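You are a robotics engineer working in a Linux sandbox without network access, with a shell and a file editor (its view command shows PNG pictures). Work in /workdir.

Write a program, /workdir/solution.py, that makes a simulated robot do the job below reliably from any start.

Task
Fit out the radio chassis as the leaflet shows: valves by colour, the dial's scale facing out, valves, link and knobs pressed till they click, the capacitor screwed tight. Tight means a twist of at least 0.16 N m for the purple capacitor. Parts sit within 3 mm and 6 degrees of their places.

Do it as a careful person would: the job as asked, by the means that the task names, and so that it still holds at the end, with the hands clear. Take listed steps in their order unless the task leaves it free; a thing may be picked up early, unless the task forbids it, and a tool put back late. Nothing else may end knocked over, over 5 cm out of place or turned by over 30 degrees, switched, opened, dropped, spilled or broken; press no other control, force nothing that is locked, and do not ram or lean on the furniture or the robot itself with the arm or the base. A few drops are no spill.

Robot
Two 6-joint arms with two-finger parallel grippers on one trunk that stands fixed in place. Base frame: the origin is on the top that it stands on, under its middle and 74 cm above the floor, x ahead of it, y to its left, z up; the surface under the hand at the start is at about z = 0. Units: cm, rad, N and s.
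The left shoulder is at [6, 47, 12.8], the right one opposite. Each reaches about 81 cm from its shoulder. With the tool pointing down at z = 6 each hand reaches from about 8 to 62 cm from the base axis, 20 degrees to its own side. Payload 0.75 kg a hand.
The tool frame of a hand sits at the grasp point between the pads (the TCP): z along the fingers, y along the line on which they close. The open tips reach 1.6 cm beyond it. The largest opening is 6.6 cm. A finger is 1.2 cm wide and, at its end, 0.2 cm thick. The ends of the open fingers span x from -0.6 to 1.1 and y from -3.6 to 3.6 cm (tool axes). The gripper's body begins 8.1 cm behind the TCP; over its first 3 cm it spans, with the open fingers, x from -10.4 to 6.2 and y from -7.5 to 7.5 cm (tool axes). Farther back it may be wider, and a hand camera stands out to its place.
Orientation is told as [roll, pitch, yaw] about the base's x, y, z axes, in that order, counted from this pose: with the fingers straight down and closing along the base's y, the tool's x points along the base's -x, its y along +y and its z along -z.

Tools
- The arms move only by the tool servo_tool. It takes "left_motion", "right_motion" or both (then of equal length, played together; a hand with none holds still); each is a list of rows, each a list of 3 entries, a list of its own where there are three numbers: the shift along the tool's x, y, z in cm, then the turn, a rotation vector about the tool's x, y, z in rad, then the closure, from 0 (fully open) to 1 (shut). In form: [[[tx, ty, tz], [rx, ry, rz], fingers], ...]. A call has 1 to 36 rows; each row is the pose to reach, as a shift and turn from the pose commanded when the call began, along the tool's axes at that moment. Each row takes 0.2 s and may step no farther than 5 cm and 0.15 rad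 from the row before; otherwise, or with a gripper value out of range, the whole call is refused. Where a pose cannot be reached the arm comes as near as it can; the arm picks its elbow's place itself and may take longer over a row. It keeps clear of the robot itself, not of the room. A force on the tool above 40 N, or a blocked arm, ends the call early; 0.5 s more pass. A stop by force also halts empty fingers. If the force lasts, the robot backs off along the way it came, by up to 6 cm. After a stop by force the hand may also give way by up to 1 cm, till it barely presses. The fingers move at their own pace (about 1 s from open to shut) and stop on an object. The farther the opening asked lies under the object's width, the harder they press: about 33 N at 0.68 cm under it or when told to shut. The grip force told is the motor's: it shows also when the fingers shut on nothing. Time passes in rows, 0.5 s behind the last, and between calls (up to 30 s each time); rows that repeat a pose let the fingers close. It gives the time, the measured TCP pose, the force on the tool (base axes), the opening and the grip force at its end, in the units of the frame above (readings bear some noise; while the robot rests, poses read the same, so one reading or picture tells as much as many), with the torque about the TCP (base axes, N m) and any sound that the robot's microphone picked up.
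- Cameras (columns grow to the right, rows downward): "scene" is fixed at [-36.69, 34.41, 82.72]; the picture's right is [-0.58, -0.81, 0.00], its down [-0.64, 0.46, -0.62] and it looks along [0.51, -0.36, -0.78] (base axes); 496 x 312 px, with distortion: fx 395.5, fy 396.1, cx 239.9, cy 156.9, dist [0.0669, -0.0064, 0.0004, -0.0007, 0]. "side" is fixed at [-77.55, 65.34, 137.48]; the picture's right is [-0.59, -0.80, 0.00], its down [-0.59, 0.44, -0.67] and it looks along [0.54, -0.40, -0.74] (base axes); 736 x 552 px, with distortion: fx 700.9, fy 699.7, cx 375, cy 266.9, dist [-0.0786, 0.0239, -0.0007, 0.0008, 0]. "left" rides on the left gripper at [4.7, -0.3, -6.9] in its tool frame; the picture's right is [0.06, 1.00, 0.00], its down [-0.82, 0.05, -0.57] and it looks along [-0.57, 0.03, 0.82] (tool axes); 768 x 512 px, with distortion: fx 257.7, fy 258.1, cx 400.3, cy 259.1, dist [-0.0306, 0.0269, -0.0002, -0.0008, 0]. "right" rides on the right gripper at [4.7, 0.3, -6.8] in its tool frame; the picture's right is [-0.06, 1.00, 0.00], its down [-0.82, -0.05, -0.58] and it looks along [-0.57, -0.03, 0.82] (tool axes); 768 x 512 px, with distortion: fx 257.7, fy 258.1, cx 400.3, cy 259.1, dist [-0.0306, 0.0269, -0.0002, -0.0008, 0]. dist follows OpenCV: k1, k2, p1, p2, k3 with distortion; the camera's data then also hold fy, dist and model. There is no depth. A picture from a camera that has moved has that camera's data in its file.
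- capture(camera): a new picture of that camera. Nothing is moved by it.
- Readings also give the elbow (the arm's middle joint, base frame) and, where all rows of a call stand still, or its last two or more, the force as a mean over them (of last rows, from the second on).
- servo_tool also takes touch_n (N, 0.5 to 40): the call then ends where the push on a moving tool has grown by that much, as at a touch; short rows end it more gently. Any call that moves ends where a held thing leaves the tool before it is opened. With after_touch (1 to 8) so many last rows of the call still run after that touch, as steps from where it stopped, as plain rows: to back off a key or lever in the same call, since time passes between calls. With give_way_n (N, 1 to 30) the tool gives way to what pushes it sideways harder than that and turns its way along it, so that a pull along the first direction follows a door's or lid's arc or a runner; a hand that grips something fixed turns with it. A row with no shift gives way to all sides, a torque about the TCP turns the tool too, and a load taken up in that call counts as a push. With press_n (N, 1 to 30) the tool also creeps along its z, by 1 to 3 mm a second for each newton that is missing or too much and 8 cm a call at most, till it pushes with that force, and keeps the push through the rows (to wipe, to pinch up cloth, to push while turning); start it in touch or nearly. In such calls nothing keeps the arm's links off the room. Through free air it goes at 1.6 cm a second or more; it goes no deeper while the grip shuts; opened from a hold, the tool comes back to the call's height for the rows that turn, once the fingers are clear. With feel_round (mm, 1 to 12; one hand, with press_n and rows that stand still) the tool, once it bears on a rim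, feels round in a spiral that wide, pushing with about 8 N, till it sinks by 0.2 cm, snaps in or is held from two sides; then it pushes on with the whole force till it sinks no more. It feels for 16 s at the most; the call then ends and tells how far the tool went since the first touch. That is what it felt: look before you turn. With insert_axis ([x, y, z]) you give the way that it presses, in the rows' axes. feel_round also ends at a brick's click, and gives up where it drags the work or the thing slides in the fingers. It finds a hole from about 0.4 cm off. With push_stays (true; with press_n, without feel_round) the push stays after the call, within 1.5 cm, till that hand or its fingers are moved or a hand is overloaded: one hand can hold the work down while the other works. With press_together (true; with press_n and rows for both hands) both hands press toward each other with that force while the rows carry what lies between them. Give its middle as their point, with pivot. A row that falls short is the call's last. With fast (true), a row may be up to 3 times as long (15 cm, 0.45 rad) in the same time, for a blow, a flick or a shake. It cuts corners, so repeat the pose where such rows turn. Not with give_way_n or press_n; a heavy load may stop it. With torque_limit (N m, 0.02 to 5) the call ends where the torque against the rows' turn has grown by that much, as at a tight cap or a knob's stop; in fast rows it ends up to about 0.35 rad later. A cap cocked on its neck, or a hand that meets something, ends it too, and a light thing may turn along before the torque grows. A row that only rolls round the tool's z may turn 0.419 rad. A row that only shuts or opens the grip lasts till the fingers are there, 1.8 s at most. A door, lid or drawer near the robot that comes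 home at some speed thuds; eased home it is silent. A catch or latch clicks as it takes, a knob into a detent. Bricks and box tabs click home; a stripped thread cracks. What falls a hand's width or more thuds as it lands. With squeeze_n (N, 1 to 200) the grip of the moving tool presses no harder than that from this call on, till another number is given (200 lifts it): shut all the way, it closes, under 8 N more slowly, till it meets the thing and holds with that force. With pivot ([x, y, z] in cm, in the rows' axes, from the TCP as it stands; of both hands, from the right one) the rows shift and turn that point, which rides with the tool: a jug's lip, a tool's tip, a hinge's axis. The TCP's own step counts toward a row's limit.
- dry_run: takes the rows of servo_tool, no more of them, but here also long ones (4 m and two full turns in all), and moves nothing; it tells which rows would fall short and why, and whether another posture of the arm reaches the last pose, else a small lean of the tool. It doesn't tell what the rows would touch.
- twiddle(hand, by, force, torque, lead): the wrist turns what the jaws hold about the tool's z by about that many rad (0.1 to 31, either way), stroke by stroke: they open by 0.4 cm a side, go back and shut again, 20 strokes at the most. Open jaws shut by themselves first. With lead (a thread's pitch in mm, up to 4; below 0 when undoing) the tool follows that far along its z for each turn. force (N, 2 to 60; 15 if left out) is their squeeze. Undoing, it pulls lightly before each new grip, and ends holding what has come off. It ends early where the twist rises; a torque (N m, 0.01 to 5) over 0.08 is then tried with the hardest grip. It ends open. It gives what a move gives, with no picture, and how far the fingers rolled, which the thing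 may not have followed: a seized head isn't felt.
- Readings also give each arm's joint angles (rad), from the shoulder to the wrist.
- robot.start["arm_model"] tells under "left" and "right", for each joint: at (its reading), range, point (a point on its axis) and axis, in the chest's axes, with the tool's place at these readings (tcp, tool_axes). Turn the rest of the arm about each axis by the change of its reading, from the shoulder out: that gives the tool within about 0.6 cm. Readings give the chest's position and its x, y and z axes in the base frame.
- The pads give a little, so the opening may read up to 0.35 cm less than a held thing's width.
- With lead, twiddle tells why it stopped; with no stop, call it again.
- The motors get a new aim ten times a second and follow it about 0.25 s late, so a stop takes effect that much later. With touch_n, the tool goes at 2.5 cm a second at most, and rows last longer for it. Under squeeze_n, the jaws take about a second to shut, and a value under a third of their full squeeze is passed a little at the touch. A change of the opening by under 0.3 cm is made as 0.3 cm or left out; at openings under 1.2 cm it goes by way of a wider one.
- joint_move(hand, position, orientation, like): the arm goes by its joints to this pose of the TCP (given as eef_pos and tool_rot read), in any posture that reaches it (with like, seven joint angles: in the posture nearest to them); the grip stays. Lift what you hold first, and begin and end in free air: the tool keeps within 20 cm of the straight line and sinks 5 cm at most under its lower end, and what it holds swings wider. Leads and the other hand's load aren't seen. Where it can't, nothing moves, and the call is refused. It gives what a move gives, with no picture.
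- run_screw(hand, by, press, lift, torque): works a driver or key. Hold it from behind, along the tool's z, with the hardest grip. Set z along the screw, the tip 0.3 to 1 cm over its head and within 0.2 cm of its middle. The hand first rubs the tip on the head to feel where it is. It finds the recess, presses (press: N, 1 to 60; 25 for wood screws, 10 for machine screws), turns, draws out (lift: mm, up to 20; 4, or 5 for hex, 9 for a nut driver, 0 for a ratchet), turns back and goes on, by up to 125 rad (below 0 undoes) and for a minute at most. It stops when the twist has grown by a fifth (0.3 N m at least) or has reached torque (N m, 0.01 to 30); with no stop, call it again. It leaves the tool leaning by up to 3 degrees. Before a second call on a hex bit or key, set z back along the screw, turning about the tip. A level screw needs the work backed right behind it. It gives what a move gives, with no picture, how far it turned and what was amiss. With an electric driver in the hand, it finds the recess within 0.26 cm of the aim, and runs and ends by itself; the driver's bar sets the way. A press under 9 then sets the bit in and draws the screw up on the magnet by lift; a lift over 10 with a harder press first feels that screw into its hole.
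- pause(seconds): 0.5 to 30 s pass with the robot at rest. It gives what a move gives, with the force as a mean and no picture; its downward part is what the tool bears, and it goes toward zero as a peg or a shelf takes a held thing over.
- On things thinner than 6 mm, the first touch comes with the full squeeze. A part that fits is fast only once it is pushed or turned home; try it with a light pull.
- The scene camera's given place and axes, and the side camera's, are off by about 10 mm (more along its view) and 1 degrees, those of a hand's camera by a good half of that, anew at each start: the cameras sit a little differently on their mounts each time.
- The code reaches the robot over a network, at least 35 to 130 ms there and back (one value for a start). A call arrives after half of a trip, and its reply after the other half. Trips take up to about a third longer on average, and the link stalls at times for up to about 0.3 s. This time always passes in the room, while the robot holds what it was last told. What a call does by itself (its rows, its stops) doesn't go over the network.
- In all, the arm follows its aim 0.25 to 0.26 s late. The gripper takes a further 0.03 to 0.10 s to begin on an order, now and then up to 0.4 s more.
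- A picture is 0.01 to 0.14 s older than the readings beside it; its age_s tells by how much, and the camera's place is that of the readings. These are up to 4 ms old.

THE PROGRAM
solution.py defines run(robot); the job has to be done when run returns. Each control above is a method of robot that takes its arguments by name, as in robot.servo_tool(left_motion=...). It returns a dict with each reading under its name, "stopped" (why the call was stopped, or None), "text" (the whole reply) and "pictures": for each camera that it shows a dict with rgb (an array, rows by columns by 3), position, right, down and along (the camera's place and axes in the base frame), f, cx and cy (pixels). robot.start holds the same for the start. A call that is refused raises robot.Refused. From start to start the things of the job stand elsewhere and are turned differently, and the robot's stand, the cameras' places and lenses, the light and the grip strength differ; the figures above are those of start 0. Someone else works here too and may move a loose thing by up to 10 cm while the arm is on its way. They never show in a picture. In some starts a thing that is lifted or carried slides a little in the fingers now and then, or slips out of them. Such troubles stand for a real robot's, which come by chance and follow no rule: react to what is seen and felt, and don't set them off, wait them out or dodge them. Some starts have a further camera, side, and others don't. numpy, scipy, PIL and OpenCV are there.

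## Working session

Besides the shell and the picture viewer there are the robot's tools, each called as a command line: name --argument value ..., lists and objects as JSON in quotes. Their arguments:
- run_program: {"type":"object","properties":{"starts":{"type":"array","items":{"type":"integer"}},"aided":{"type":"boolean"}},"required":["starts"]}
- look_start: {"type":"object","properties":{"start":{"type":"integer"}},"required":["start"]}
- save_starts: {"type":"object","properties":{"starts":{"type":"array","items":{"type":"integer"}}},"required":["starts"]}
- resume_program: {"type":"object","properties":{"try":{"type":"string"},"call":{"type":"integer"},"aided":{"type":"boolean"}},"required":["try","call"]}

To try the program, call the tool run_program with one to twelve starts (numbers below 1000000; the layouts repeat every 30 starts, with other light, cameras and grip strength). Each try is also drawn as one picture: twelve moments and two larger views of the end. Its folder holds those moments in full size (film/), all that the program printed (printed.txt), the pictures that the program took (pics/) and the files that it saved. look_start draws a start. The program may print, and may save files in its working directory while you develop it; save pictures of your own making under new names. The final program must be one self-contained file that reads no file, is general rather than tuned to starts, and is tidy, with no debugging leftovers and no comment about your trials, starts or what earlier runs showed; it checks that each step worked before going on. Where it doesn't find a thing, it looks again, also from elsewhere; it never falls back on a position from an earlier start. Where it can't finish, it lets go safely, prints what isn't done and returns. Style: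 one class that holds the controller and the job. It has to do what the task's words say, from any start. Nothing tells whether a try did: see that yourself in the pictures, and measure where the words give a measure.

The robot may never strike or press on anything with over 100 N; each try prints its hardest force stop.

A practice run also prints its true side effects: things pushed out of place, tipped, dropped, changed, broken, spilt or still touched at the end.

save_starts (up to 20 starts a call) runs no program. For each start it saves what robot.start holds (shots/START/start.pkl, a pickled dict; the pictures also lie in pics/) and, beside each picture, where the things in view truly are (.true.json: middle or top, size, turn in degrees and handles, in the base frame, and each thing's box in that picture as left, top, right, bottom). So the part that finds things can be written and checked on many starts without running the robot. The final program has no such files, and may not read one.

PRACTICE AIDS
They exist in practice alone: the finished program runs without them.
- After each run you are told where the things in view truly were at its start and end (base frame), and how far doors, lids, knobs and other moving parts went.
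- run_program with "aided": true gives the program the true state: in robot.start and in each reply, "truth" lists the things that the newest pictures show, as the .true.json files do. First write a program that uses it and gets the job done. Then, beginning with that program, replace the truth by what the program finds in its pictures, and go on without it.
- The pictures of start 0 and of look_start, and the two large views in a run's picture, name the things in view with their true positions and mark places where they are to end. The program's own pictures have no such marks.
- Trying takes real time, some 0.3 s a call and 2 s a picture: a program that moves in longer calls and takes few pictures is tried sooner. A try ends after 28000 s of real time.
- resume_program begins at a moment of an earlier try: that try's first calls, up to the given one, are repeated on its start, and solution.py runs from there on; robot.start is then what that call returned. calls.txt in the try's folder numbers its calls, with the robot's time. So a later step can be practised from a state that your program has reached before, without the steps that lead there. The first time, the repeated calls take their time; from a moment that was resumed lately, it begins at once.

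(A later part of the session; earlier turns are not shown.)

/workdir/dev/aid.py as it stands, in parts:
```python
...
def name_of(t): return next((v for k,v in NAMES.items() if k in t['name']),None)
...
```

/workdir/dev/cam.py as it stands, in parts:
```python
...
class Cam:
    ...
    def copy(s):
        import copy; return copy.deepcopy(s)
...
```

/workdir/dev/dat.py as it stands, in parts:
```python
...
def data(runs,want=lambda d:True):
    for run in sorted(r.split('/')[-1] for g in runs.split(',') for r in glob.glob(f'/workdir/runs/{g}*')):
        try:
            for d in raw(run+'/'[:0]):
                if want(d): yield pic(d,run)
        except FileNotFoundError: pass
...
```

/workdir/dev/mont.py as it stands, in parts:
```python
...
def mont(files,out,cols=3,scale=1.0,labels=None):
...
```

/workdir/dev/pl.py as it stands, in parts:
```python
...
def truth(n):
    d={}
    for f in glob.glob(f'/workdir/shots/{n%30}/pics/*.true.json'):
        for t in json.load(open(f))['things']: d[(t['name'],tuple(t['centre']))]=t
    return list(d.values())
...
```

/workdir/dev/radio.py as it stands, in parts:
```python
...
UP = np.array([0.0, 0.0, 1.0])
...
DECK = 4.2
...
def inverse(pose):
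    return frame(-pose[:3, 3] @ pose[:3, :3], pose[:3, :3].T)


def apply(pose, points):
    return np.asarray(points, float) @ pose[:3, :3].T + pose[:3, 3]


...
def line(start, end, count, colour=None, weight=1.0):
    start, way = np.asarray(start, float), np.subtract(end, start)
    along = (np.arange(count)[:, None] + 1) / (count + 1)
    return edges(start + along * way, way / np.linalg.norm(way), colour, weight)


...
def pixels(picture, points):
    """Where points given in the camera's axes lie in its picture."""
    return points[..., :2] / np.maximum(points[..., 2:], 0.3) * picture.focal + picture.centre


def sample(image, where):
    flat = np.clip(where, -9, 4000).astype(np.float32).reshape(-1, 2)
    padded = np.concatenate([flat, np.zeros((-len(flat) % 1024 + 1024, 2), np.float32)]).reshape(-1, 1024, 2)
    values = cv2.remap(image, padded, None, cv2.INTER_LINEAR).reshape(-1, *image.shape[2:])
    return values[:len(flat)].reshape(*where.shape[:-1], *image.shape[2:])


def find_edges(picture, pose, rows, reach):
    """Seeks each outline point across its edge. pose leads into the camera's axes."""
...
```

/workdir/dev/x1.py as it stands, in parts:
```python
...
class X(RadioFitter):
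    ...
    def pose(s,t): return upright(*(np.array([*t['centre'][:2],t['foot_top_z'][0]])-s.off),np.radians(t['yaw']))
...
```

```bash
cd /workdir; for s in 62 45 41 19 53 51 55; do echo == $s; sed -n '/STEP 10/,/STEP 11/p' runs/018_start$s/say.txt | cut -c1-190; done
```

```text
== 62
STEP 10 dial call 441
PLAN dial right lean 0.20 yaw 90/90 cost 1.3 from [  0.19 -27.1    0.6 ] call 444 t 663 cpu 0.2/52
   look 447 1.2 0.43 shift [-0.23  0.21  0.03] true-est [ 0.14 -0.11 -0.03] dyaw -0.1 tilt 0
   look 451 0.45 0.33 shift [-0.02 -0.    0.05] true-est [ 0.16 -0.11 -0.07] dyaw -0.0 tilt 0
   held 456 free 0.26 shift [-0.01  0.05  0.01] lean [-0.  -0.1 -0. ] true-est [ 0.15 -0.08 -0.11] dyaw -0.4 tilt 0 gap 0.28
   refer 41 0.66 shift [ 0.05 -0.01 -0.24] rot [-0.04 -0.02 -0.21]
   held 458 over 0.33 shift [-0.01  0.06 -0.1 ] lean [-0.  -0.5 -0.1] true-est [-0.02 -0.13  0.2 ] dyaw -0.0 tilt 0 gap 0.28
   refer 38 0.62 shift [-0.06 -0.03  0.07] rot [-0.01 -0.11  0.  ]
   held 463 over 0.32 shift [-0.    0.03 -0.06] lean [-0.1 -0.7 -0.1] true-est [-0.   -0.13  0.17] dyaw 0.0 tilt 0 gap 0.28
      sink True to 6.9 off [-0.02 -0.01] z 6.79
      press 8 [-0.11  0.07  0.02] [0.5, 12.2, 4.7]
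      press 4 [-0.13  0.03 -0.08] [1.5, 13.1, 5.6]
      slot True [-0.13  0.03 -0.08] ([12.4, 7.9, 7.1], [4.3, 9.8], 0)
   refer 32 0.64 shift [-0.03  0.02 -0.02] rot [ 0.06  0.04 -0.13]
   HOME dial True 0.29 [0. 0. 0.] true-est [ 0.  -0.1  0. ] dyaw 0.0 tilt 0
STEP 11 knob call 475
== 45
STEP 10 dial call 498
PLAN dial right lean 0.40 yaw 72/90 cost 2.2 from [ -0.34 -26.23   0.6 ] call 501 t 774 cpu 0.2/55
   look 504 1.2 0.61 shift [-0.16  0.06  0.09] true-est [ 0.1  -0.13 -0.09] dyaw -0.5 tilt 0
   look 507 0.45 0.41 shift [-0.07 -0.05  0.06] true-est [ 0.17 -0.08 -0.14] dyaw -0.5 tilt 0
   held 512 free 0.32 shift [ 0.   -0.08  0.07] lean [0.1 0.2 0.2] true-est [ 0.1   0.02 -0.15] dyaw -0.5 tilt 0 gap 0.3
   refer 45 0.70 shift [ 0.07 -0.09  0.02] rot [-0.05 -0.13 -0.13]
   held 514 over 0.29 shift [-0.05  0.04 -0.11] lean [0.  0.1 0.1] true-est [ 0.01  0.09 -0.18] dyaw -0.4 tilt 0 gap 0.3
   refer 43 0.73 shift [-0.    0.   -0.02] rot [-0.    0.01  0.01]
   held 519 over 0.30 shift [ 0.    0.04 -0.01] lean [-0. -0. -0.] true-est [ 0.01 -0.02 -0.13] dyaw -0.3 tilt 0 gap 0.3
      sink True to 6.9 off [-0.15  0.02] z 6.83
      press 8 [-0.09 -0.01  0.02] [-0.1, 7.8, 16.6]
      press 4 [-0.09 -0.05  0.02] [0.3, 6.0, 12.5]
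      slot True [-0.09 -0.05  0.02] ([12.3, 13.0, 7.0], [4.2, 9.7], 0)
   refer 33 0.62 shift [ 0.    0.04 -0.03] rot [ 0.06  0.02 -0.11]
   HOME dial True 0.33 [0. 0. 0.] true-est [-0.1  0.   0. ] dyaw 0.0 tilt 0
STEP 11 knob call 538
== 41
STEP 10 dial call 453
PLAN dial right lean 0.20 yaw 75/90 cost 1.0 from [ -1.68 -29.01   0.6 ] call 456 t 678 cpu 0.2/52
   look 459 1.2 0.47 shift [0.1 0.1 0. ] true-est [-0.12 -0.09 -0.  ] dyaw -0.3 tilt 0
   look 463 0.45 0.44 shift [-0.11 -0.01  0.12] true-est [-0.01 -0.08 -0.13] dyaw -0.2 tilt 0
   held 471 free 0.43 shift [-0.04 -0.06 -0.05] lean [0.1 0.2 0.4] true-est [-0.09  0.02 -0.2 ] dyaw 0.2 tilt 0 gap 0.27
   refer 40 0.65 shift [-0.01  0.07 -0.05] rot [0.06 0.04 0.03]
   held 473 over 0.28 shift [ 0.01  0.01 -0.01] lean [0.  0.3 0.3] true-est [ 0.08 -0.12  0.05] dyaw 0.4 tilt 0 gap 0.27
   refer 42 0.68 shift [ 0.02 -0.02 -0.04] rot [-0.03 -0.05 -0.01]
   held 476 over 0.27 shift [-0.02  0.06  0.  ] lean [0.  0.1 0.3] true-est [ 0.08 -0.11 -0.03] dyaw -0.0 tilt 1 gap 0.27
      sink True to 6.9 off [-0.03 -0.01] z 7.04
      press 8 [-0.09  0.04  0.05] [0.2, 12.6, 11.0]
      press 4 [-0.09  0.05  0.03] [0.4, 11.2, 8.5]
      slot True [-0.09  0.05  0.03] ([12.4, 7.9, 7.1], [4.2, 9.9], 1)
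   refer 30 0.59 shift [-0.01  0.01  0.01] rot [-0.   -0.03  0.02]
   HOME dial True 0.31 [0. 0. 0.] true-est [ 0.  -0.1  0. ] dyaw 0.0 tilt 0
STEP 11 knob call 491
== 19
STEP 10 dial call 475
PLAN dial right lean 0.20 yaw 71/90 cost 1.1 from [  0.05 -30.11   0.6 ] call 478 t 686 cpu 0.2/56
   look 481 1.2 0.49 shift [ 0.07  0.08 -0.03] true-est [-0.02 -0.07  0.03] dyaw 0.1 tilt 0
   look 485 0.45 0.45 shift [-0.09 -0.02  0.13] true-est [ 0.07 -0.05 -0.1 ] dyaw 0.1 tilt 0
   held 489 free 0.43 shift [-0.02  0.03  0.06] lean [0.  0.1 0.3] true-est [ 0.13  0.02 -0.16] dyaw 0.6 tilt 0 gap 0.29
   refer 43 0.66 shift [-0.15  0.03 -0.08] rot [ 0.19  0.11 -0.55]
   held 491 over 0.31 shift [ 0.03 -0.02 -0.02] lean [0.  0.3 0.2] true-est [ 0.15 -0.03 -0.09] dyaw 0.5 tilt 1 gap 0.29
   refer 44 0.68 shift [ 0.04 -0.02  0.01] rot [-0.24 -0.06  0.48]
   held 496 over 0.33 shift [ 0.   -0.01  0.03] lean [0.  0.1 0.3] true-est [ 0.1  -0.08 -0.11] dyaw -0.2 tilt 1 gap 0.29
      sink True to 6.9 off [-0.03  0.06] z 6.78
      press 8 [-0.03 -0.02  0.05] [0.3, 9.3, 15.3]
      press 4 [-0.04 -0.03  0.04] [-1.0, -0.1, 7.7]
      slot True [-0.04 -0.03  0.04] ([12.4, 7.9, 7.0], [4.2, 9.7], 0)
   refer 38 0.62 shift [ 0.02 -0.02  0.02] rot [ 0.06 -0.06  0.01]
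   HOME dial True 0.33 [0. 0. 0.] true-est [ 0.  -0.1  0. ] dyaw 0.0 tilt 0
STEP 11 knob call 513
== 53
STEP 10 dial call 531
PLAN dial left lean 0.65 yaw -84/-90 cost 3.5 from [  1.34 -28.25   0.6 ] call 533 t 756 cpu 0.2/52
   look 536 1.2 0.51 shift [-0.25  0.64  0.1 ] true-est [ 0.31  0.11 -0.1 ] dyaw -0.5 tilt 0
   look 538 1.2 0.51 shift [-0.05  0.03  0.08] true-est [ 0.36  0.08 -0.18] dyaw -0.5 tilt 0
   look 541 0.45 0.32 shift [-0.01  0.23  0.12] true-est [ 0.37 -0.15 -0.3 ] dyaw -0.6 tilt 0
   held 549 free 0.30 shift [-0.14 -0.13  0.3 ] lean [-0.2 -0.5 -0.2] true-est [ 0.42 -0.23 -0.36] dyaw -0.2 tilt 1 gap 0.27
   refer 31 0.53 shift [-0.03 -0.1   0.12] rot [-0.18 -0.06  0.2 ]
   held 551 over 0.27 shift [0. 0. 0.] lean [-0.2 -0.5 -0.2] true-est [ 0.16 -0.33 -0.29] dyaw -0.1 tilt 0 gap 0.27
   refer 26 0.41 shift [ 0.01  0.03 -0.07] rot [0.03 0.06 0.18]
   held 556 over 0.30 shift [0. 0. 0.] lean [-0.2 -0.5 -0.2] true-est [ 0.14 -0.28 -0.25] dyaw -0.4 tilt 0 gap 0.27
      sink True to 6.9 off [-0.17 -0.02] z 6.82
      press 8 [-0.1  -0.02  1.12] [-0.8, -3.7, 9.8]
      press 4 [-0.12  0.02  1.11] [-1.5, -1.3, 11.8]
      slot False [-0.12  0.02  1.11] ([12.4, 17.6, 8.2], [4.2, 12.2], 13)
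   refer 28 0.48 shift [ 0.11 -0.08 -0.03] rot [ 0.25 -0.05 -0.42]
   held 574 over 0.35 shift [-0.03 -2.44  0.55] lean [-0.5 -9.5 -0.8] true-est [ 0.05  2.05 -1.64] dyaw -0.9 tilt 13 gap 0.27
   refer 29 0.48 shift [-0.05  0.01 -0.06] rot [ 0.28  0.04 -0.04]
   held 579 over 0.24 shift [-0.02  0.84  0.22] lean [-0.4 -9.5 -0.7] true-est [ 0.12  0.75 -0.64] dyaw -0.9 tilt 5 gap 0.27
   refer 32 0.48 shift [-0.16  0.11  0.18] rot [-0.25 -0.14  0.35]
   held 584 over 0.24 shift [-0.05  0.75  0.1 ] lean [-0.4 -9.8 -0.7] true-est [ 0.32  0.03 -1.02] dyaw -1.4 tilt 5 gap 0.27
   refer False shift [ 0. -0. -0.] rot [-0.  0.  0.]
   held 589 free 0.25 shift [ 0.02  0.01 -0.01] lean [ -0.4 -10.   -0.6] true-est [ 0.26  0.02 -0.96] dyaw -1.0 tilt 5 gap 0.27
      sink False to 6.9 off [ 0.21 -0.36] z 8.47
      slot False [ 0.21 -0.66  4.27] ([12.8, 17.8, 10.6], [7.0, 14.2], 8)
   refer 25 0.40 shift [-0.07 -0.01  0.02] rot [ 0.08 -0.05 -0.12]
   held 601 over 0.26 shift [ 0.02  0.1  -0.17] lean [ 0.2 -9.8  0.3] true-est [ 0.34 -0.08 -0.69] dyaw -0.0 tilt 2 gap 0.27
   refer False shift [ 0. -0. -0.] rot [ 0. -0. -0.]
   held 603 free 0.28 shift [ 0.01 -0.02 -0.06] lean [ 0.1 -9.6  0.2] true-est [ 0.33 -0.06 -0.69] dyaw -0.3 tilt 2 gap 0.27
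      sink False to 6.9 off [ 0.16 -0.52] z 7.61
      slot False [ 0.16 -0.82  3.41] ([13.1, 17.7, 9.8], [7.0, 12.5], 1)
   refer 29 0.47 shift [ 0.12 -0.07 -0.03] rot [ 0.18 -0.09 -0.19]
   held 612 over 0.30 shift [-0.03  0.84 -0.03] lean [ 0.1 -0.9  0.2] true-est [ 0.24 -0.66 -1.22] dyaw -0.0 tilt 8 gap 0.27
   refer 34 0.52 shift [ 0.07  0.01 -0.02] rot [-0.12  0.02 -0.05]
   held 617 over 0.31 shift [0. 0. 0.] lean [ 0.1 -0.9  0.2] true-est [ 0.12 -0.39 -0.4 ] dyaw 0.9 tilt 0 gap 0.27
   refer 32 0.54 shift [ 0.01 -0.06 -0.03] rot [-0.25  0.14 -0.12]
   held 622 over 0.28 shift [0. 0. 0.] lean [ 0.1 -0.9  0.2] true-est [ 0.14 -0.18 -0.38] dyaw 0.8 tilt 0 gap 0.27
   refer 32 0.50 shift [ 0.07  0.05 -0.07] rot [0.05 0.03 0.03]
   held 627 over 0.33 shift [0. 0. 0.] lean [ 0.1 -0.9  0.2] true-est [ 0.03 -0.34 -0.34] dyaw 0.6 tilt 1 gap 0.27
      sink True to 6.9 off [ 0.06 -0.09] z 6.94
      press 8 [0.1  0.15 0.26] [2.0, -3.0, 11.9]
      press 4 [0.1  0.16 0.26] [1.1, 0.2, 9.5]
      slot True [0.1  0.16 0.26] ([12.3, 18.0, 7.0], [4.2, 9.7], 0)
   refer 34 0.50 shift [-0.   -0.06  0.01] rot [0.02 0.02 0.07]
   HOME dial True 0.30 [0. 0. 0.] true-est [-0.1  0.   0. ] dyaw 0.0 tilt 0
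STEP 11 knob call 643
== 51
STEP 10 dial call 503
PLAN dial right lean 0.20 yaw 114/90 cost 1.3 from [ -2.31 -28.18   0.6 ] call 506 t 719 cpu 0.2/51
   look 509 1.2 0.40 shift [0.05 0.11 0.02] true-est [-0.03 -0.03 -0.02] dyaw -0.2 tilt 0
   look 513 0.45 0.30 shift [-0.1   0.02  0.2 ] true-est [ 0.07 -0.05 -0.22] dyaw -0.3 tilt 0
   held 519 free 0.33 shift [-0.    0.05  0.09] lean [ 0.1 -0.1  0.4] true-est [ 0.02 -0.07 -0.28] dyaw -0.1 tilt 1 gap 0.29
   refer 43 0.65 shift [-0.1   0.   -0.06] rot [ 0.01  0.1  -0.04]
   held 521 over 0.32 shift [ 0.03  0.08 -0.01] lean [ 0.1 -0.5  0.5] true-est [ 0.08 -0.19 -0.11] dyaw -0.0 tilt 1 gap 0.29
   refer 42 0.66 shift [ 0.02  0.03 -0.  ] rot [-0.03 -0.04  0.1 ]
   held 526 over 0.28 shift [-0.04 -0.06 -0.04] lean [ 0.1 -0.8  0.4] true-est [ 0.15 -0.23 -0.27] dyaw -0.3 tilt 2 gap 0.29
   refer 41 0.62 shift [-0.03 -0.04  0.  ] rot [ 0.02 -0.04 -0.07]
   held 531 over 0.33 shift [0.01 0.12 0.04] lean [ 0.  -1.   0.2] true-est [ 0.13 -0.19 -0.13] dyaw -0.0 tilt 1 gap 0.29
      sink True to 6.9 off [-0.09 -0.03] z 6.7
      press 8 [-0.08  0.04  0.27] [0.1, 9.5, 9.0]
      press 4 [-0.09  0.04  0.26] [0.9, 13.7, 7.9]
      slot True [-0.09  0.04  0.26] ([12.4, 7.9, 7.3], [4.2, 10.3], 3)
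   refer 29 0.55 shift [ 0.05  0.02 -0.02] rot [ 0.05 -0.08 -0.04]
   HOME dial True 0.33 [0. 0. 0.] true-est [ 0.  -0.1  0. ] dyaw 0.0 tilt 0
STEP 11 knob call 548
== 55
STEP 10 dial call 456
PLAN dial right lean 0.20 yaw 105/90 cost 1.0 from [ -1.93 -31.56   0.6 ] call 459 t 678 cpu 0.2/52
   look 462 1.2 0.52 shift [-0.02  0.1   0.04] true-est [ 0.04 -0.04 -0.04] dyaw -0.2 tilt 0
   look 465 0.45 0.41 shift [-0.09  0.03  0.09] true-est [ 0.13 -0.07 -0.13] dyaw -0.2 tilt 0
   held 469 free 0.38 shift [ 0.04 -0.06  0.06] lean [0.1 0.  0.3] true-est [ 0.    0.   -0.12] dyaw -0.2 tilt 1 gap 0.29
   refer 38 0.61 shift [-0.09 -0.04 -0.03] rot [-0.05  0.09  0.04]
   held 471 over 0.38 shift [ 0.01  0.05 -0.07] lean [ 0.1 -0.1  0.3] true-est [ 0.09 -0.17  0.03] dyaw 0.2 tilt 1 gap 0.29
   refer 38 0.62 shift [ 0.02  0.01 -0.03] rot [-0.    0.04  0.07]
   held 476 over 0.37 shift [-0.03  0.07  0.02] lean [ 0.  -0.5  0.2] true-est [ 0.09 -0.2   0.06] dyaw -0.2 tilt 1 gap 0.29
   refer 29 0.48 shift [-0.02 -0.01  0.01] rot [ 0.01  0.02 -0.08]
   held 481 over 0.40 shift [ 0.07  0.04 -0.07] lean [ 0.  -0.7  0.3] true-est [ 0.02 -0.22  0.18] dyaw 0.1 tilt 1 gap 0.29
      sink True to 6.9 off [-0.02 -0.1 ] z 6.74
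      press 8 [-0.1   0.06  0.08] [-0.1, 12.8, 5.0]
      press 4 [-0.1   0.07  0.05] [0.2, 12.7, 5.5]
      slot True [-0.1   0.07  0.05] ([12.4, 7.9, 7.2], [4.3, 10.1], 2)
   refer 30 0.55 shift [ 0.01 -0.01  0.06] rot [ 0.03 -0.02 -0.05]
   HOME dial True 0.36 [0. 0. 0.] true-est [ 0.  -0.1  0. ] dyaw 0.0 tilt 0
STEP 11 knob call 500
```

```bash
cd /workdir; sed -n '/STEP 10/,$p' runs/018_start50/say.txt | head -60 | cut -c1-170; cat dev/ds4.py; cat dev/mont.py; ls runs | tr '\n' ' '
```

```text
STEP 10 dial call 448
PLAN dial right lean 0.20 yaw 111/90 cost 0.9 from [ -1.27 -32.65   0.6 ] call 451 t 649 cpu 0.2/50
   look 454 1.2 0.46 shift [ 0.12 -0.08  0.06] true-est [ 0.05 -0.07 -0.06] dyaw 0.2 tilt 0
   look 458 0.45 0.37 shift [-0.06 -0.    0.07] true-est [ 0.11 -0.07 -0.14] dyaw 0.2 tilt 0
   held 464 free 0.31 shift [ 0.07 -0.03  0.05] lean [ 0.  -0.   0.1] true-est [ 0.04  0.02 -0.27] dyaw -0.4 tilt 1 gap 0.29
   refer 47 0.73 shift [-0.21 -0.03 -0.02] rot [ 0.15  0.16 -0.34]
   held 466 over 0.30 shift [-0.04  0.07 -0.22] lean [ 0.  -0.   0.1] true-est [ 0.15 -0.18  0.07] dyaw 0.1 tilt 1 gap 0.29
   refer 43 0.70 shift [-0.01  0.01 -0.02] rot [ 0.06  0.01 -0.11]
   held 471 over 0.28 shift [ 0.   -0.    0.05] lean [0.  0.  0.1] true-est [ 0.2  -0.21  0.18] dyaw 1.1 tilt 1 gap 0.29
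      sink False to 6.9 off [0.18 0.37] z 7.62
      slot False [0.18 0.67 3.42] ([12.8, 7.9, 10.4], [7.0, 13.7], 6)
   refer 43 0.72 shift [ 0.02  0.   -0.06] rot [-0.04 -0.02  0.01]
   held 479 over 0.31 shift [0.   0.23 0.07] lean [0.  0.2 0. ] true-est [ 0.13 -0.63 -0.28] dyaw 0.2 tilt 4 gap 0.29
   refer 39 0.66 shift [ 0.01  0.02 -0.02] rot [-0.02 -0.02  0.05]
   held 484 over 0.31 shift [-0.01 -0.05  0.03] lean [0.  0.3 0.1] true-est [ 0.23 -0.53 -0.35] dyaw 0.9 tilt 5 gap 0.29
      sink False to 6.9 off [0.12 0.15] z 7.35
      slot False [0.12 0.45 3.15] ([12.7, 7.4, 10.1], [7.0, 13.2], 3)
   refer 44 0.75 shift [-0.02 -0.01  0.01] rot [ 0.03  0.02 -0.05]
   held 494 over 0.29 shift [ 0.03 -0.92  0.11] lean [-0.   8.3  0. ] true-est [ 0.21  0.37 -0.6 ] dyaw 0.2 tilt 6 gap 0.29
   refer 33 0.59 shift [-0.02 -0.04  0.06] rot [ 0.13  0.07 -0.01]
   held 497 over 0.31 shift [-0.01 -0.02 -0.01] lean [0.  8.2 0.3] true-est [ 0.19  0.02 -0.17] dyaw 0.3 tilt 1 gap 0.29
      sink False to 6.9 off [0.11 0.36] z 7.81
      slot False [0.11 0.66 3.61] ([13.0, 8.2, 10.4], [7.0, 13.8], 6)
   refer 35 0.65 shift [-0.02 -0.02  0.  ] rot [0.11 0.1  0.02]
   held 509 over 0.31 shift [-0.    0.37  0.06] lean [0.  8.3 0.1] true-est [ 0.28 -0.4  -0.53] dyaw 1.0 tilt 4 gap 0.29
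   refer 41 0.68 shift [ 0.07 -0.04  0.03] rot [0.   0.   0.17]
   held 512 over 0.32 shift [-0.01 -0.   -0.02] lean [0.  8.3 0.1] true-est [ 0.16 -0.41 -0.62] dyaw 0.8 tilt 4 gap 0.29
      sink False to 6.9 off [0.08 0.11] z 7.38
      slot False [0.08 0.41 3.18] ([12.5, 7.7, 9.8], [6.7, 12.9], 4)
   refer 40 0.70 shift [-0.05 -0.04  0.02] rot [ 0.14  0.06 -0.14]
   held 522 over 0.27 shift [-0.   -1.15  0.15] lean [-0.1 16.2 -0.2] true-est [ 0.22  0.78 -0.91] dyaw -0.3 tilt 6 gap 0.29
   refer 38 0.75 shift [-0.02 -0.1   0.07] rot [ 0.08  0.04 -0.1 ]
   held 527 over 0.26 shift [-0.01 -0.04  0.01] lean [ 0.  16.2  0.2] true-est [ 0.3   0.56 -0.58] dyaw 0.6 tilt 2 gap 0.29
      sink False to 6.9 off [0.05 0.26] z 7.32
      slot False [0.05 0.56 3.12] ([12.8, 8.4, 9.7], [5.8, 13.5], 11)
   refer 36 0.68 shift [-0.03 -0.05  0.04] rot [ 0.14  0.01 -0.22]
   held 534 over 0.22 shift [ 0.02 -0.65  0.06] lean [-0.1 15.9 -0.1] true-est [ 0.29  1.22 -0.65] dyaw 0.1 tilt 1 gap 0.29
   refer 32 0.71 shift [0.02 0.05 0.01] rot [ 0.02 -0.02  0.05]
   held 539 over 0.27 shift [-0.02  0.78 -0.02] lean [ 0.1 15.7  0.3] true-est [ 0.26  0.51 -0.59] dyaw 0.7 tilt 0 gap 0.29
   refer 35 0.69 shift [-0.02 -0.04 -0.  ] rot [ 0.02  0.01 -0.03]
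   held 541 over 0.34 shift [0.03 0.89 0.15] lean [-0.2 23.6 -0.2] true-est [ 0.31 -0.36 -0.68] dyaw 0.6 tilt 0 gap 0.29
   refer 33 0.65 shift [-0.   -0.07 -0.03] rot [ 0.03  0.02 -0.  ]
   held 546 over 0.22 shift [ 0.   -0.74 -0.05] lean [-0.5 31.2 -0.8] true-est [ 0.28  0.01 -0.78] dyaw -0.6 tilt 0 gap 0.29
      sink False to 6.9 off [-0.35  0.21] z 7.44
      slot False [-0.35  0.51  3.24] ([12.5, 7.8, 9.0], [5.9, 12.2], 4)
   refer 31 0.60 shift [-0.01 -0.04 -0.01] rot [ 0.09  0.   -0.11]
   held 559 over 0.23 shift [-0.01 -0.88  0.19] lean [-0.4 40.  -0.8] true-est [ 0.35  0.24 -2.69] dyaw 0.4 tilt 15 gap 0.29
   refer 32 0.73 shift [-0.04 -0.01  0.02] rot [-0.11 -0.07 -0.09]
   held 564 over 0.07 shift [0. 0. 0.] lean [-0.4 40.  -0.8] true-est [ 0.37  0.04 -1.86] dyaw 0.2 tilt 6 gap 0.29
      sink False to 6.9 off [-0.1   0.18] z 7.53
      slot False [-0.1   0.48  3.33] ([12.4, 8.2, 9.0], [5.9, 12.2], 4)
TROUBLE 575 Trouble('the dial does not go in') gap 0.29
      sink False to 0.74 off [0.33 0.3 ] z 3.1
LOOK dial 1 Trouble('the dial does not go in')
PLAN dial right lean 0.20 yaw 111/90 cost 1.1 from [ -1.21 -32.73   0.74] call 583 t 769 cpu 0.1/56
   look 586 1.2 0.02 shift [ 0.41 -1.08 -0.01] true-est [-1.9   0.31  1.27] dyaw 8.2 tilt 90
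TROUBLE 586 Lost('the dial is not where it was') gap 1.8
LOOK dial 2 Lost('the dial is not where it was')
   found dial [ -4.53 -33.79   0.6 ] true-est [1.83 0.29 1.4 ] dyaw -180.0 tilt 90
STOCK missing [] ['leaflet', 'block'] cpu 5.4
from dat import *
out=[]; last={}
for p in data(sys.argv[1],lambda d:d.get('name')=='dial' and d['tag'] in('low','held','over','slot')):
    T=p.pose@inverse(p.cam)
    if p.tag=='low': last[p.run]=[None,0]; g=p.guess
    else: g=T@last[p.run][0]
    last[p.run][1]+=1
    if last[p.run][1]>int(sys.argv[2]): continue
    q=locate_dial(p,g); H=inverse(T)@q; 
    if p.tag=='low': H0=H
    last[p.run][0]=H
    t=[t for t in p.truth if name_of(t)=='dial'][0]; C=np.array(t['centre'])-(19,p.y0,0); C[2]=np.mean(t['foot_top_z'])
    rel=six(frame(-4.1*UP)@inverse(H0)@H@frame(4.1*UP))
    print(p.run[9:],p.n,p.tag,'rel',rel[:3],np.degrees(rel[3:]).round(1),'true-est',(C-apply(q,2.75*UP))@spin((0,0,heading(T))),'tilt',t['tilt'])
    k=2; o=cv2.resize(np.ascontiguousarray((255*(np.clip(p.rgb,0,255)/255)**.6).astype(np.uint8)[...,::-1]),None,fx=k,fy=k,interpolation=cv2.INTER_CUBIC)
    S=inverse(p.pose)@q@frame(5.5*UP); U=pixels(p,apply(S,strip_outline(inverse(S)[:3,3])[:,:3]))
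    for u in U: cv2.circle(o,tuple(((u+.5)*k-.5).round().astype(int)),0,(0,255,0),-1)
    c=int(U[:,0].mean()*k); o=np.ascontiguousarray(o[:int(420*k),c-100:c+100][::-1,::-1]); cv2.putText(o,f'{p.run[9:]} {p.n}',(3,13),0,0.45,(0,255,255),1); out.append(o)
mont(out[:18],'/tmp/m.png',9)
import sys,cv2,numpy as np
def mont(files,out,cols=3,scale=1.0,labels=None):
    ims=[cv2.imread(f) if isinstance(f,str) else f for f in files]
    h=max(i.shape[0] for i in ims); w=max(i.shape[1] for i in ims)
    rows=(len(ims)+cols-1)//cols
    M=np.zeros((rows*h,cols*w,3),np.uint8)
    for k,i in enumerate(ims):
        r,c=divmod(k,cols); M[r*h:r*h+i.shape[0],c*w:c*w+i.shape[1]]=i
        if labels: cv2.putText(M,str(labels[k]),(c*w+4,r*h+18),0,0.6,(0,255,255),2)
    if scale!=1: M=cv2.resize(M,None,fx=scale,fy=scale,interpolation=cv2.INTER_AREA if scale<1 else cv2.INTER_CUBIC)
    cv2.imwrite(out,M)
if __name__=='__main__':
    mont(sys.argv[4:],sys.argv[1],int(sys.argv[2]),float(sys.argv[3]),labels=[f.split('/')[-1][:-4] if 'shots' not in f else f.split('/')[1] for f in sys.argv[4:]])
003_start3 004_start0 005_start0 005_start1 005_start2 006_start0 006_start2 007_start0 007_start21 007_start23 007_start25 007_start3 007_start5 008_start0 009_start0 010_start0 011_start0 012_start1 013_start13 014_start2 014_start3 015_start10 015_start13 015_start16 015_start19 015_start23 015_start27 015_start3 015_start4 015_start7 015_start8 016_start30 016_start31 016_start35 016_start36 016_start39 016_start41 016_start42 016_start44 016_start45 016_start47 017_start60 017_start62 018_start19 018_start33 018_start41 018_start45 018_start50 018_start51 018_start53 018_start55 018_start59 018_start62 
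```

```bash
cd /workdir/dev; cat > dv.py <<'E'
from dat import *
out=[]
want=[('018_start33',(505,508,516)),('018_start53',(541,556)),('018_start50',(471,))]
for run,ns in want:
  for p in data(run,lambda d:d.get('name')=='dial' and d['n'] in ns):
    o=np.ascontiguousarray((255*(np.clip(p.rgb,0,255)/255)**.7).astype(np.uint8)[::-1,::-1,::-1])[:,130:640].copy()
    cv2.putText(o,f'{p.run[9:]} {p.n} {p.tag}',(3,13),0,0.45,(0,255,255),1); out.append(o)
mont(out,'/tmp/m.png',3)
E
python dv.py
```

```text
(no output)
```

View /tmp/m.png

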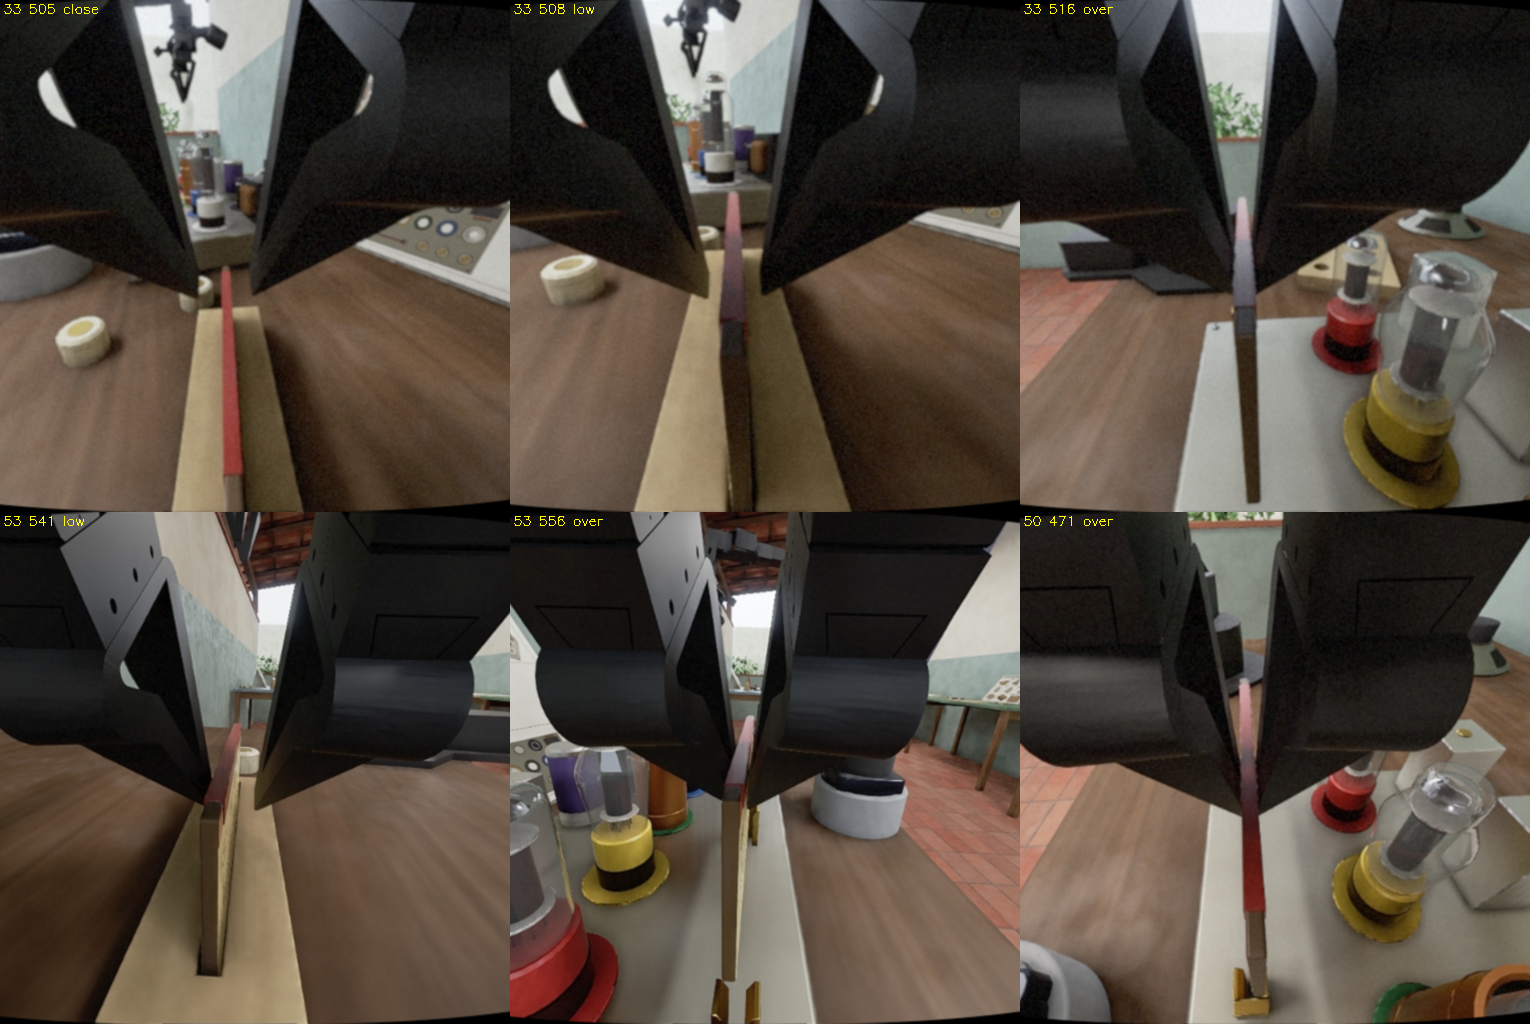

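```bash
cd /workdir/dev; cat > lay.py <<'E'
from pl import *
for n in range(30):
    T=truth(n); y0={3:10,23:10,15:5,29:5}.get(n,0)
    print(n,y0,[(name_of(t)[:3],*[round(x) for x in t['centre'][:2]],*([round(t['yaw'])] if name_of(t)=='dial' else [])) for t in T if name_of(t) in ('dial','capacitor','knob','shield','can')])
E
python lay.py; cat ../runs/018_start59/say.txt | tail -22 | cut -c1-170
```

```text
0 0 [('shi', 3, 24), ('can', 32, -20), ('can', 24, -24), ('dia', 17, -33, -101), ('cap', 34, -30), ('kno', 9, -22), ('kno', 17, -20), ('kno', 5, -30)]
1 0 [('shi', 9, 20), ('can', 27, -22), ('can', 27, -30), ('dia', 18, -31, -99), ('cap', 34, -36), ('kno', 9, -21), ('kno', 10, -27), ('kno', 1, -34)]
2 0 [('shi', 10, 20), ('can', 30, -20), ('can', 26, -28), ('dia', 19, -27, -90), ('cap', 24, -38), ('kno', 2, -24), ('kno', 11, -30), ('kno', 12, -24)]
3 10 [('shi', 5, 32), ('can', 27, -10), ('can', 26, -18), ('dia', 16, -23, -103), ('cap', 37, -27), ('kno', 8, -14), ('kno', 16, -11), ('kno', 9, -28)]
4 0 [('shi', 0, 18), ('can', 24, -20), ('can', 30, -35), ('dia', 17, -26, -94), ('cap', 27, -41), ('kno', -2, -19), ('kno', 3, -30), ('kno', 9, -27)]
5 0 [('shi', 7, 22), ('can', 27, -23), ('can', 24, -36), ('dia', 18, -30, -88), ('cap', 35, -39), ('kno', 7, -23), ('kno', 2, -17), ('kno', 7, -31)]
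6 0 [('shi', 11, 29), ('can', 24, -26), ('can', 38, -27), ('dia', 18, -31, -84), ('cap', 25, -42), ('kno', -2, -20), ('kno', 5, -28), ('kno', -1, -28)]
7 0 [('shi', 11, 21), ('can', 33, -14), ('can', 26, -33), ('dia', 18, -28, -99), ('cap', 37, -28), ('kno', -1, -15), ('kno', 5, -20), ('kno', 10, -33)]
8 0 [('shi', 9, 25), ('can', 27, -27), ('can', 21, -37), ('dia', 19, -25, -101), ('cap', 33, -42), ('kno', 10, -20), ('kno', 7, -26), ('kno', 4, -34)]
9 0 [('shi', 5, 22), ('can', 30, -22), ('can', 28, -35), ('dia', 20, -28, -109), ('cap', 35, -38), ('kno', 5, -18), ('kno', 7, -26), ('kno', 20, -40)]
10 0 [('shi', 5, 15), ('can', 27, -25), ('can', 38, -31), ('dia', 17, -26, -83), ('cap', 36, -37), ('kno', 0, -20), ('kno', 6, -30), ('kno', -1, -29)]
11 0 [('shi', 12, 29), ('can', 28, -25), ('can', 27, -37), ('dia', 17, -29, -105), ('cap', 38, -29), ('kno', 10, -24), ('kno', 4, -25), ('kno', -1, -36)]
12 0 [('shi', 13, 27), ('can', 25, -23), ('can', 25, -31), ('dia', 14, -25, -86), ('cap', 25, -42), ('kno', -1, -22), ('kno', 0, -30), ('kno', 20, -37)]
13 0 [('shi', 12, 28), ('can', 27, -24), ('can', 29, -32), ('dia', 19, -25, -80), ('cap', 39, -39), ('kno', 2, -16), ('kno', 8, -27), ('kno', 14, -37)]
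14 0 [('shi', 11, 22), ('can', 25, -20), ('can', 27, -28), ('dia', 18, -31, -82), ('cap', 39, -36), ('kno', 8, -21), ('kno', 2, -20), ('kno', 3, -32)]
15 5 [('shi', 3, 19), ('can', 29, -21), ('can', 27, -27), ('dia', 19, -21, -108), ('cap', 27, -39), ('kno', 0, -9), ('kno', 10, -18), ('kno', -1, -32)]
16 0 [('shi', 12, 28), ('can', 26, -20), ('can', 26, -32), ('dia', 16, -31, -80), ('cap', 27, -44), ('kno', 2, -24), ('kno', 8, -23), ('kno', 5, -31)]
17 0 [('shi', 14, 22), ('can', 28, -27), ('can', 23, -37), ('dia', 16, -27, -102), ('cap', 35, -37), ('kno', 1, -13), ('kno', 7, -27), ('kno', 2, -32)]
18 0 [('shi', 3, 16), ('can', 31, -20), ('can', 32, -29), ('dia', 21, -28, -84), ('cap', 36, -36), ('kno', 3, -12), ('kno', 14, -36), ('kno', 2, -24)]
19 0 [('shi', 3, 22), ('can', 28, -23), ('can', 30, -30), ('dia', 19, -30, -109), ('cap', 20, -43), ('kno', 2, -21), ('kno', 1, -31), ('kno', 11, -34)]
20 0 [('shi', 4, 25), ('can', 27, -25), ('can', 27, -31), ('dia', 18, -33, -69), ('cap', 29, -43), ('kno', 5, -23), ('kno', 1, -18), ('kno', 4, -29)]
21 0 [('shi', 5, 25), ('can', 33, -27), ('can', 41, -31), ('dia', 17, -28, -66), ('cap', 24, -41), ('kno', 0, -12), ('kno', 8, -20), ('kno', 8, -34)]
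22 0 [('shi', 13, 26), ('can', 14, -21), ('can', 27, -27), ('dia', 20, -34, -96), ('cap', 30, -42), ('kno', 0, -13), ('kno', 1, -29), ('kno', 13, -32)]
23 10 [('shi', 3, 31), ('can', 28, -11), ('can', 30, -20), ('dia', 20, -18, -84), ('cap', 16, -30), ('kno', 11, -10), ('kno', 2, -19), ('kno', 22, -32)]
24 0 [('shi', 7, 27), ('can', 30, -21), ('can', 29, -31), ('dia', 18, -30, -62), ('cap', 38, -39), ('kno', 6, -25), ('kno', 0, -31), ('kno', -1, -23)]
25 0 [('shi', 7, 28), ('can', 28, -27), ('can', 38, -31), ('dia', 17, -32, -75), ('cap', 26, -40), ('kno', 3, -19), ('kno', -1, -29), ('kno', 6, -35)]
26 0 [('shi', 5, 22), ('can', 24, -20), ('can', 14, -21), ('dia', 18, -32, -63), ('cap', 33, -40), ('kno', 7, -24), ('kno', 8, -30), ('kno', -1, -26)]
27 0 [('shi', 1, 16), ('can', 28, -22), ('can', 39, -32), ('dia', 18, -25, -56), ('cap', 20, -40), ('kno', 2, -18), ('kno', 4, -29), ('kno', 14, -36)]
28 0 [('shi', 0, 24), ('can', 30, -21), ('can', 33, -31), ('dia', 16, -30, -79), ('cap', 36, -41), ('kno', 5, -10), ('kno', 7, -20), ('kno', 3, -32)]
29 5 [('shi', 1, 31), ('can', 25, -21), ('can', 35, -27), ('dia', 17, -24, -105), ('cap', 16, -38), ('kno', 2, -18), ('kno', 3, -23), ('kno', 10, -20)]
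   refer 157 0.85 shift [0.01 0.04 0.05] rot [-0.13 -0.06  0.1 ]
   HOME can True 0.49 [0. 0. 0.] true-est [0. 0. 0.] dyaw 1.0 tilt 0
STEP 2 capacitor call 184
LOOK capacitor 1 Lost('no hand can bring the capacitor to its place')
   found capacitor [ -2.63 -43.6    0.  ] true-est [0.03 0.1  0.  ] tilt 0
STOCK missing [] ['leaflet', 'block'] cpu 0.2
LOOK capacitor 2 Lost('no hand can bring the capacitor to its place')
   found capacitor [ -2.92 -43.75   0.  ] true-est [0.32 0.25 0.  ] tilt 0
STOCK missing [] ['leaflet', 'block'] cpu 0.1
LOOK capacitor 3 Lost('no hand can bring the capacitor to its place')
   found capacitor [ -2.77 -43.63   0.  ] true-est [0.17 0.13 0.  ] tilt 0
STOCK missing [] ['leaflet', 'block'] cpu 0.2
LOOK capacitor 4 Lost('no hand can bring the capacitor to its place')
   found capacitor [ -2.69 -43.75   0.  ] true-est [0.09 0.25 0.  ] tilt 0
STOCK missing [] ['leaflet', 'block'] cpu 0.2
LOOK capacitor 5 Lost('no hand can bring the capacitor to its place')
   found capacitor [ -2.89 -43.74   0.  ] true-est [0.29 0.24 0.  ] tilt 0
STOCK missing [] ['leaflet', 'block'] cpu 0.1
LOOK capacitor 6 Lost('no hand can bring the capacitor to its place')
   found capacitor [ -2.74 -43.64   0.  ] true-est [0.14 0.14 0.  ] tilt 0
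STOCK missing [] ['leaflet', 'block'] cpu 0.2
END t 387.0 calls 294 cpu 53.246736383 fitted 2
```

```bash
cd /workdir/dev; cat > dv.py <<'E'
from dat import *
out=[]; cnt={}
for p in data('015,016,017,018',lambda d:d.get('name')=='dial' and d['tag']=='over'):
    cnt[p.run]=cnt.get(p.run,0)+1
    if cnt[p.run]!=2: continue
    T=p.pose@inverse(p.cam); lean=np.arccos(-T[2,2])
    u=pixels(p,apply(inverse(p.pose)@p.guess,np.array([0,0,5.5]))); c=int(u[0])
    o=np.ascontiguousarray((255*(np.clip(p.rgb,0,255)/255)**.6).astype(np.uint8)[:400,c-55:c+55][::-1,::-1,::-1]); o=cv2.resize(o,None,fx=1.3,fy=1.3,interpolation=cv2.INTER_CUBIC)
    cv2.putText(o,f'{p.run[1:3]}_{p.run[9:]} {lean:.2f}',(3,13),0,0.45,(0,255,255),1); out.append(o)
print(len(out)); mont(out[-22:],'/tmp/m.png',11)
E
python dv.py
```

```text
18
```

View /tmp/m.png

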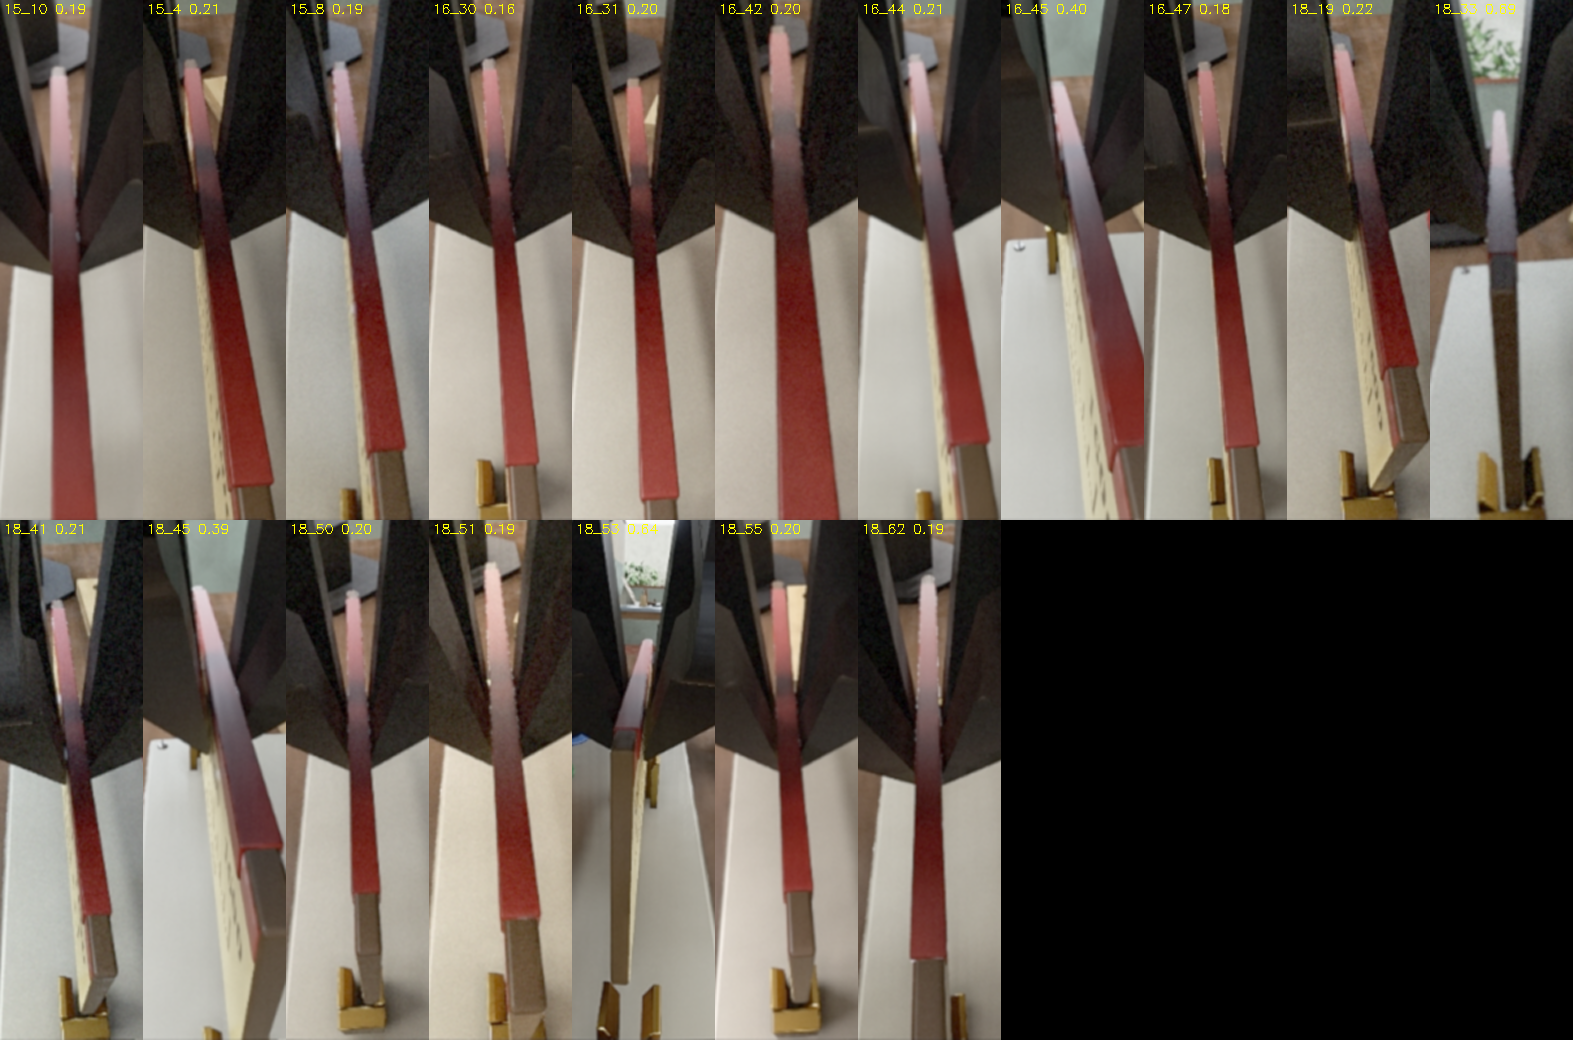

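```bash
cd /workdir/dev; cat > de.py <<'E'
from dat import *
R={k:[] for k in 'front back left right'.split()}
E={'front':((-9.5,16),(-9.5,-16)),'right':((-9.5,-16),(9.5,-16)),'back':((9.5,-16),(9.5,16)),'left':((9.5,16),(-9.5,16))}
import collections
for p in data('018_start62,018_start45,018_start41,018_start19,018_start51,018_start55,018_start50,018_start53',lambda d:d['tag'] in('over','home')):
    eye=p.pose[:3,3]
    for k,(a,b) in E.items():
        rows=line((*a,DECK),(*b,DECK),60); inward=np.cross(UP,rows[0,3:6])
        if (eye-rows[0,:3])@inward<0.5: continue
        into=inverse(p.pose); found,across,seen,good=find_edges(p,into,rows,5)
        good&=(apply(into,rows[:,:3])[:,2]>2)&(np.linalg.norm(rows[:,:3]-eye,axis=1)<28)
        if good.sum()<8: continue
        at=pixels(p,apply(into,rows[:,:3])); sc=((pixels(p,apply(into,rows[:,:3]+0.1*inward))-at)*across).sum(1)/0.1
        off=((found-at)*across).sum(1)/sc; st=sample(np.log(p.rgb+8),found+3*across*np.sign(sc)[:,None])-sample(np.log(p.rgb+8),found-3*across*np.sign(sc)[:,None])
        R[k].append((np.median(off[good]),np.median(abs(off[good]-np.median(off[good]))),*np.median(st[good],0),(eye-rows[0,:3])@inward,eye[2],p.run[9:],p.name,p.tag))
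for k,v in R.items():
    if not v: continue
    A=np.array([x[:7] for x in v]); print(k,len(A),'median',np.median(A,0),'mad',np.median(abs(A-np.median(A,0)),0))
for name in ('dial','knob'):
  for r in '62 45 41 19 51 55 50 53'.split(): print(name,r,np.array([x[0] for x in R['front'] if x[7]==r and x[8]==name][:8]))
E
python de.py
```

```text
front 362 median [ 0.15  0.01  0.77  0.98  1.13  8.21 18.66] mad [0.04 0.   0.11 0.12 0.14 3.35 1.73]
back 328 median [ 0.07  0.02  0.64  0.94  1.12  9.59 18.8 ] mad [0.04 0.01 0.37 0.46 0.46 4.33 1.95]
left 104 median [ 0.2   0.03  0.51  0.79  0.99 15.95 18.75] mad [0.07 0.02 0.16 0.19 0.2  2.88 0.91]
right 181 median [ 0.15  0.03  0.35  0.56  0.72 15.82 17.41] mad [0.05 0.02 0.18 0.23 0.29 3.92 1.44]
dial 62 [0.14 0.1  0.06]
dial 45 [0.04 0.05 0.07]
dial 41 [0.12 0.13 0.15]
dial 19 [0.07 0.11 0.14]
dial 51 [0.1  0.13 0.11 0.16]
dial 55 [0.15 0.15 0.15 0.12]
dial 50 [0.06 0.06 0.1  0.1  0.09 0.06 0.03 0.05]
dial 53 [-0.03 -0.03  0.06  0.1  -0.12 -0.13 -0.02 -0.  ]
knob 62 [0.05 0.08 0.07 0.06]
knob 45 [0.07 0.07 0.14 0.16 0.15 0.15 0.05 0.02]
knob 41 [0.12 0.11 0.12 0.11 0.13 0.07 0.08 0.14]
knob 19 [0.1  0.13 0.13 0.17 0.16]
knob 51 [0.14 0.12 0.21 0.22 0.18 0.2  0.21 0.16]
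knob 55 [0.09 0.06 0.12 0.16 0.17 0.18 0.16 0.16]
knob 50 []
knob 53 []
```

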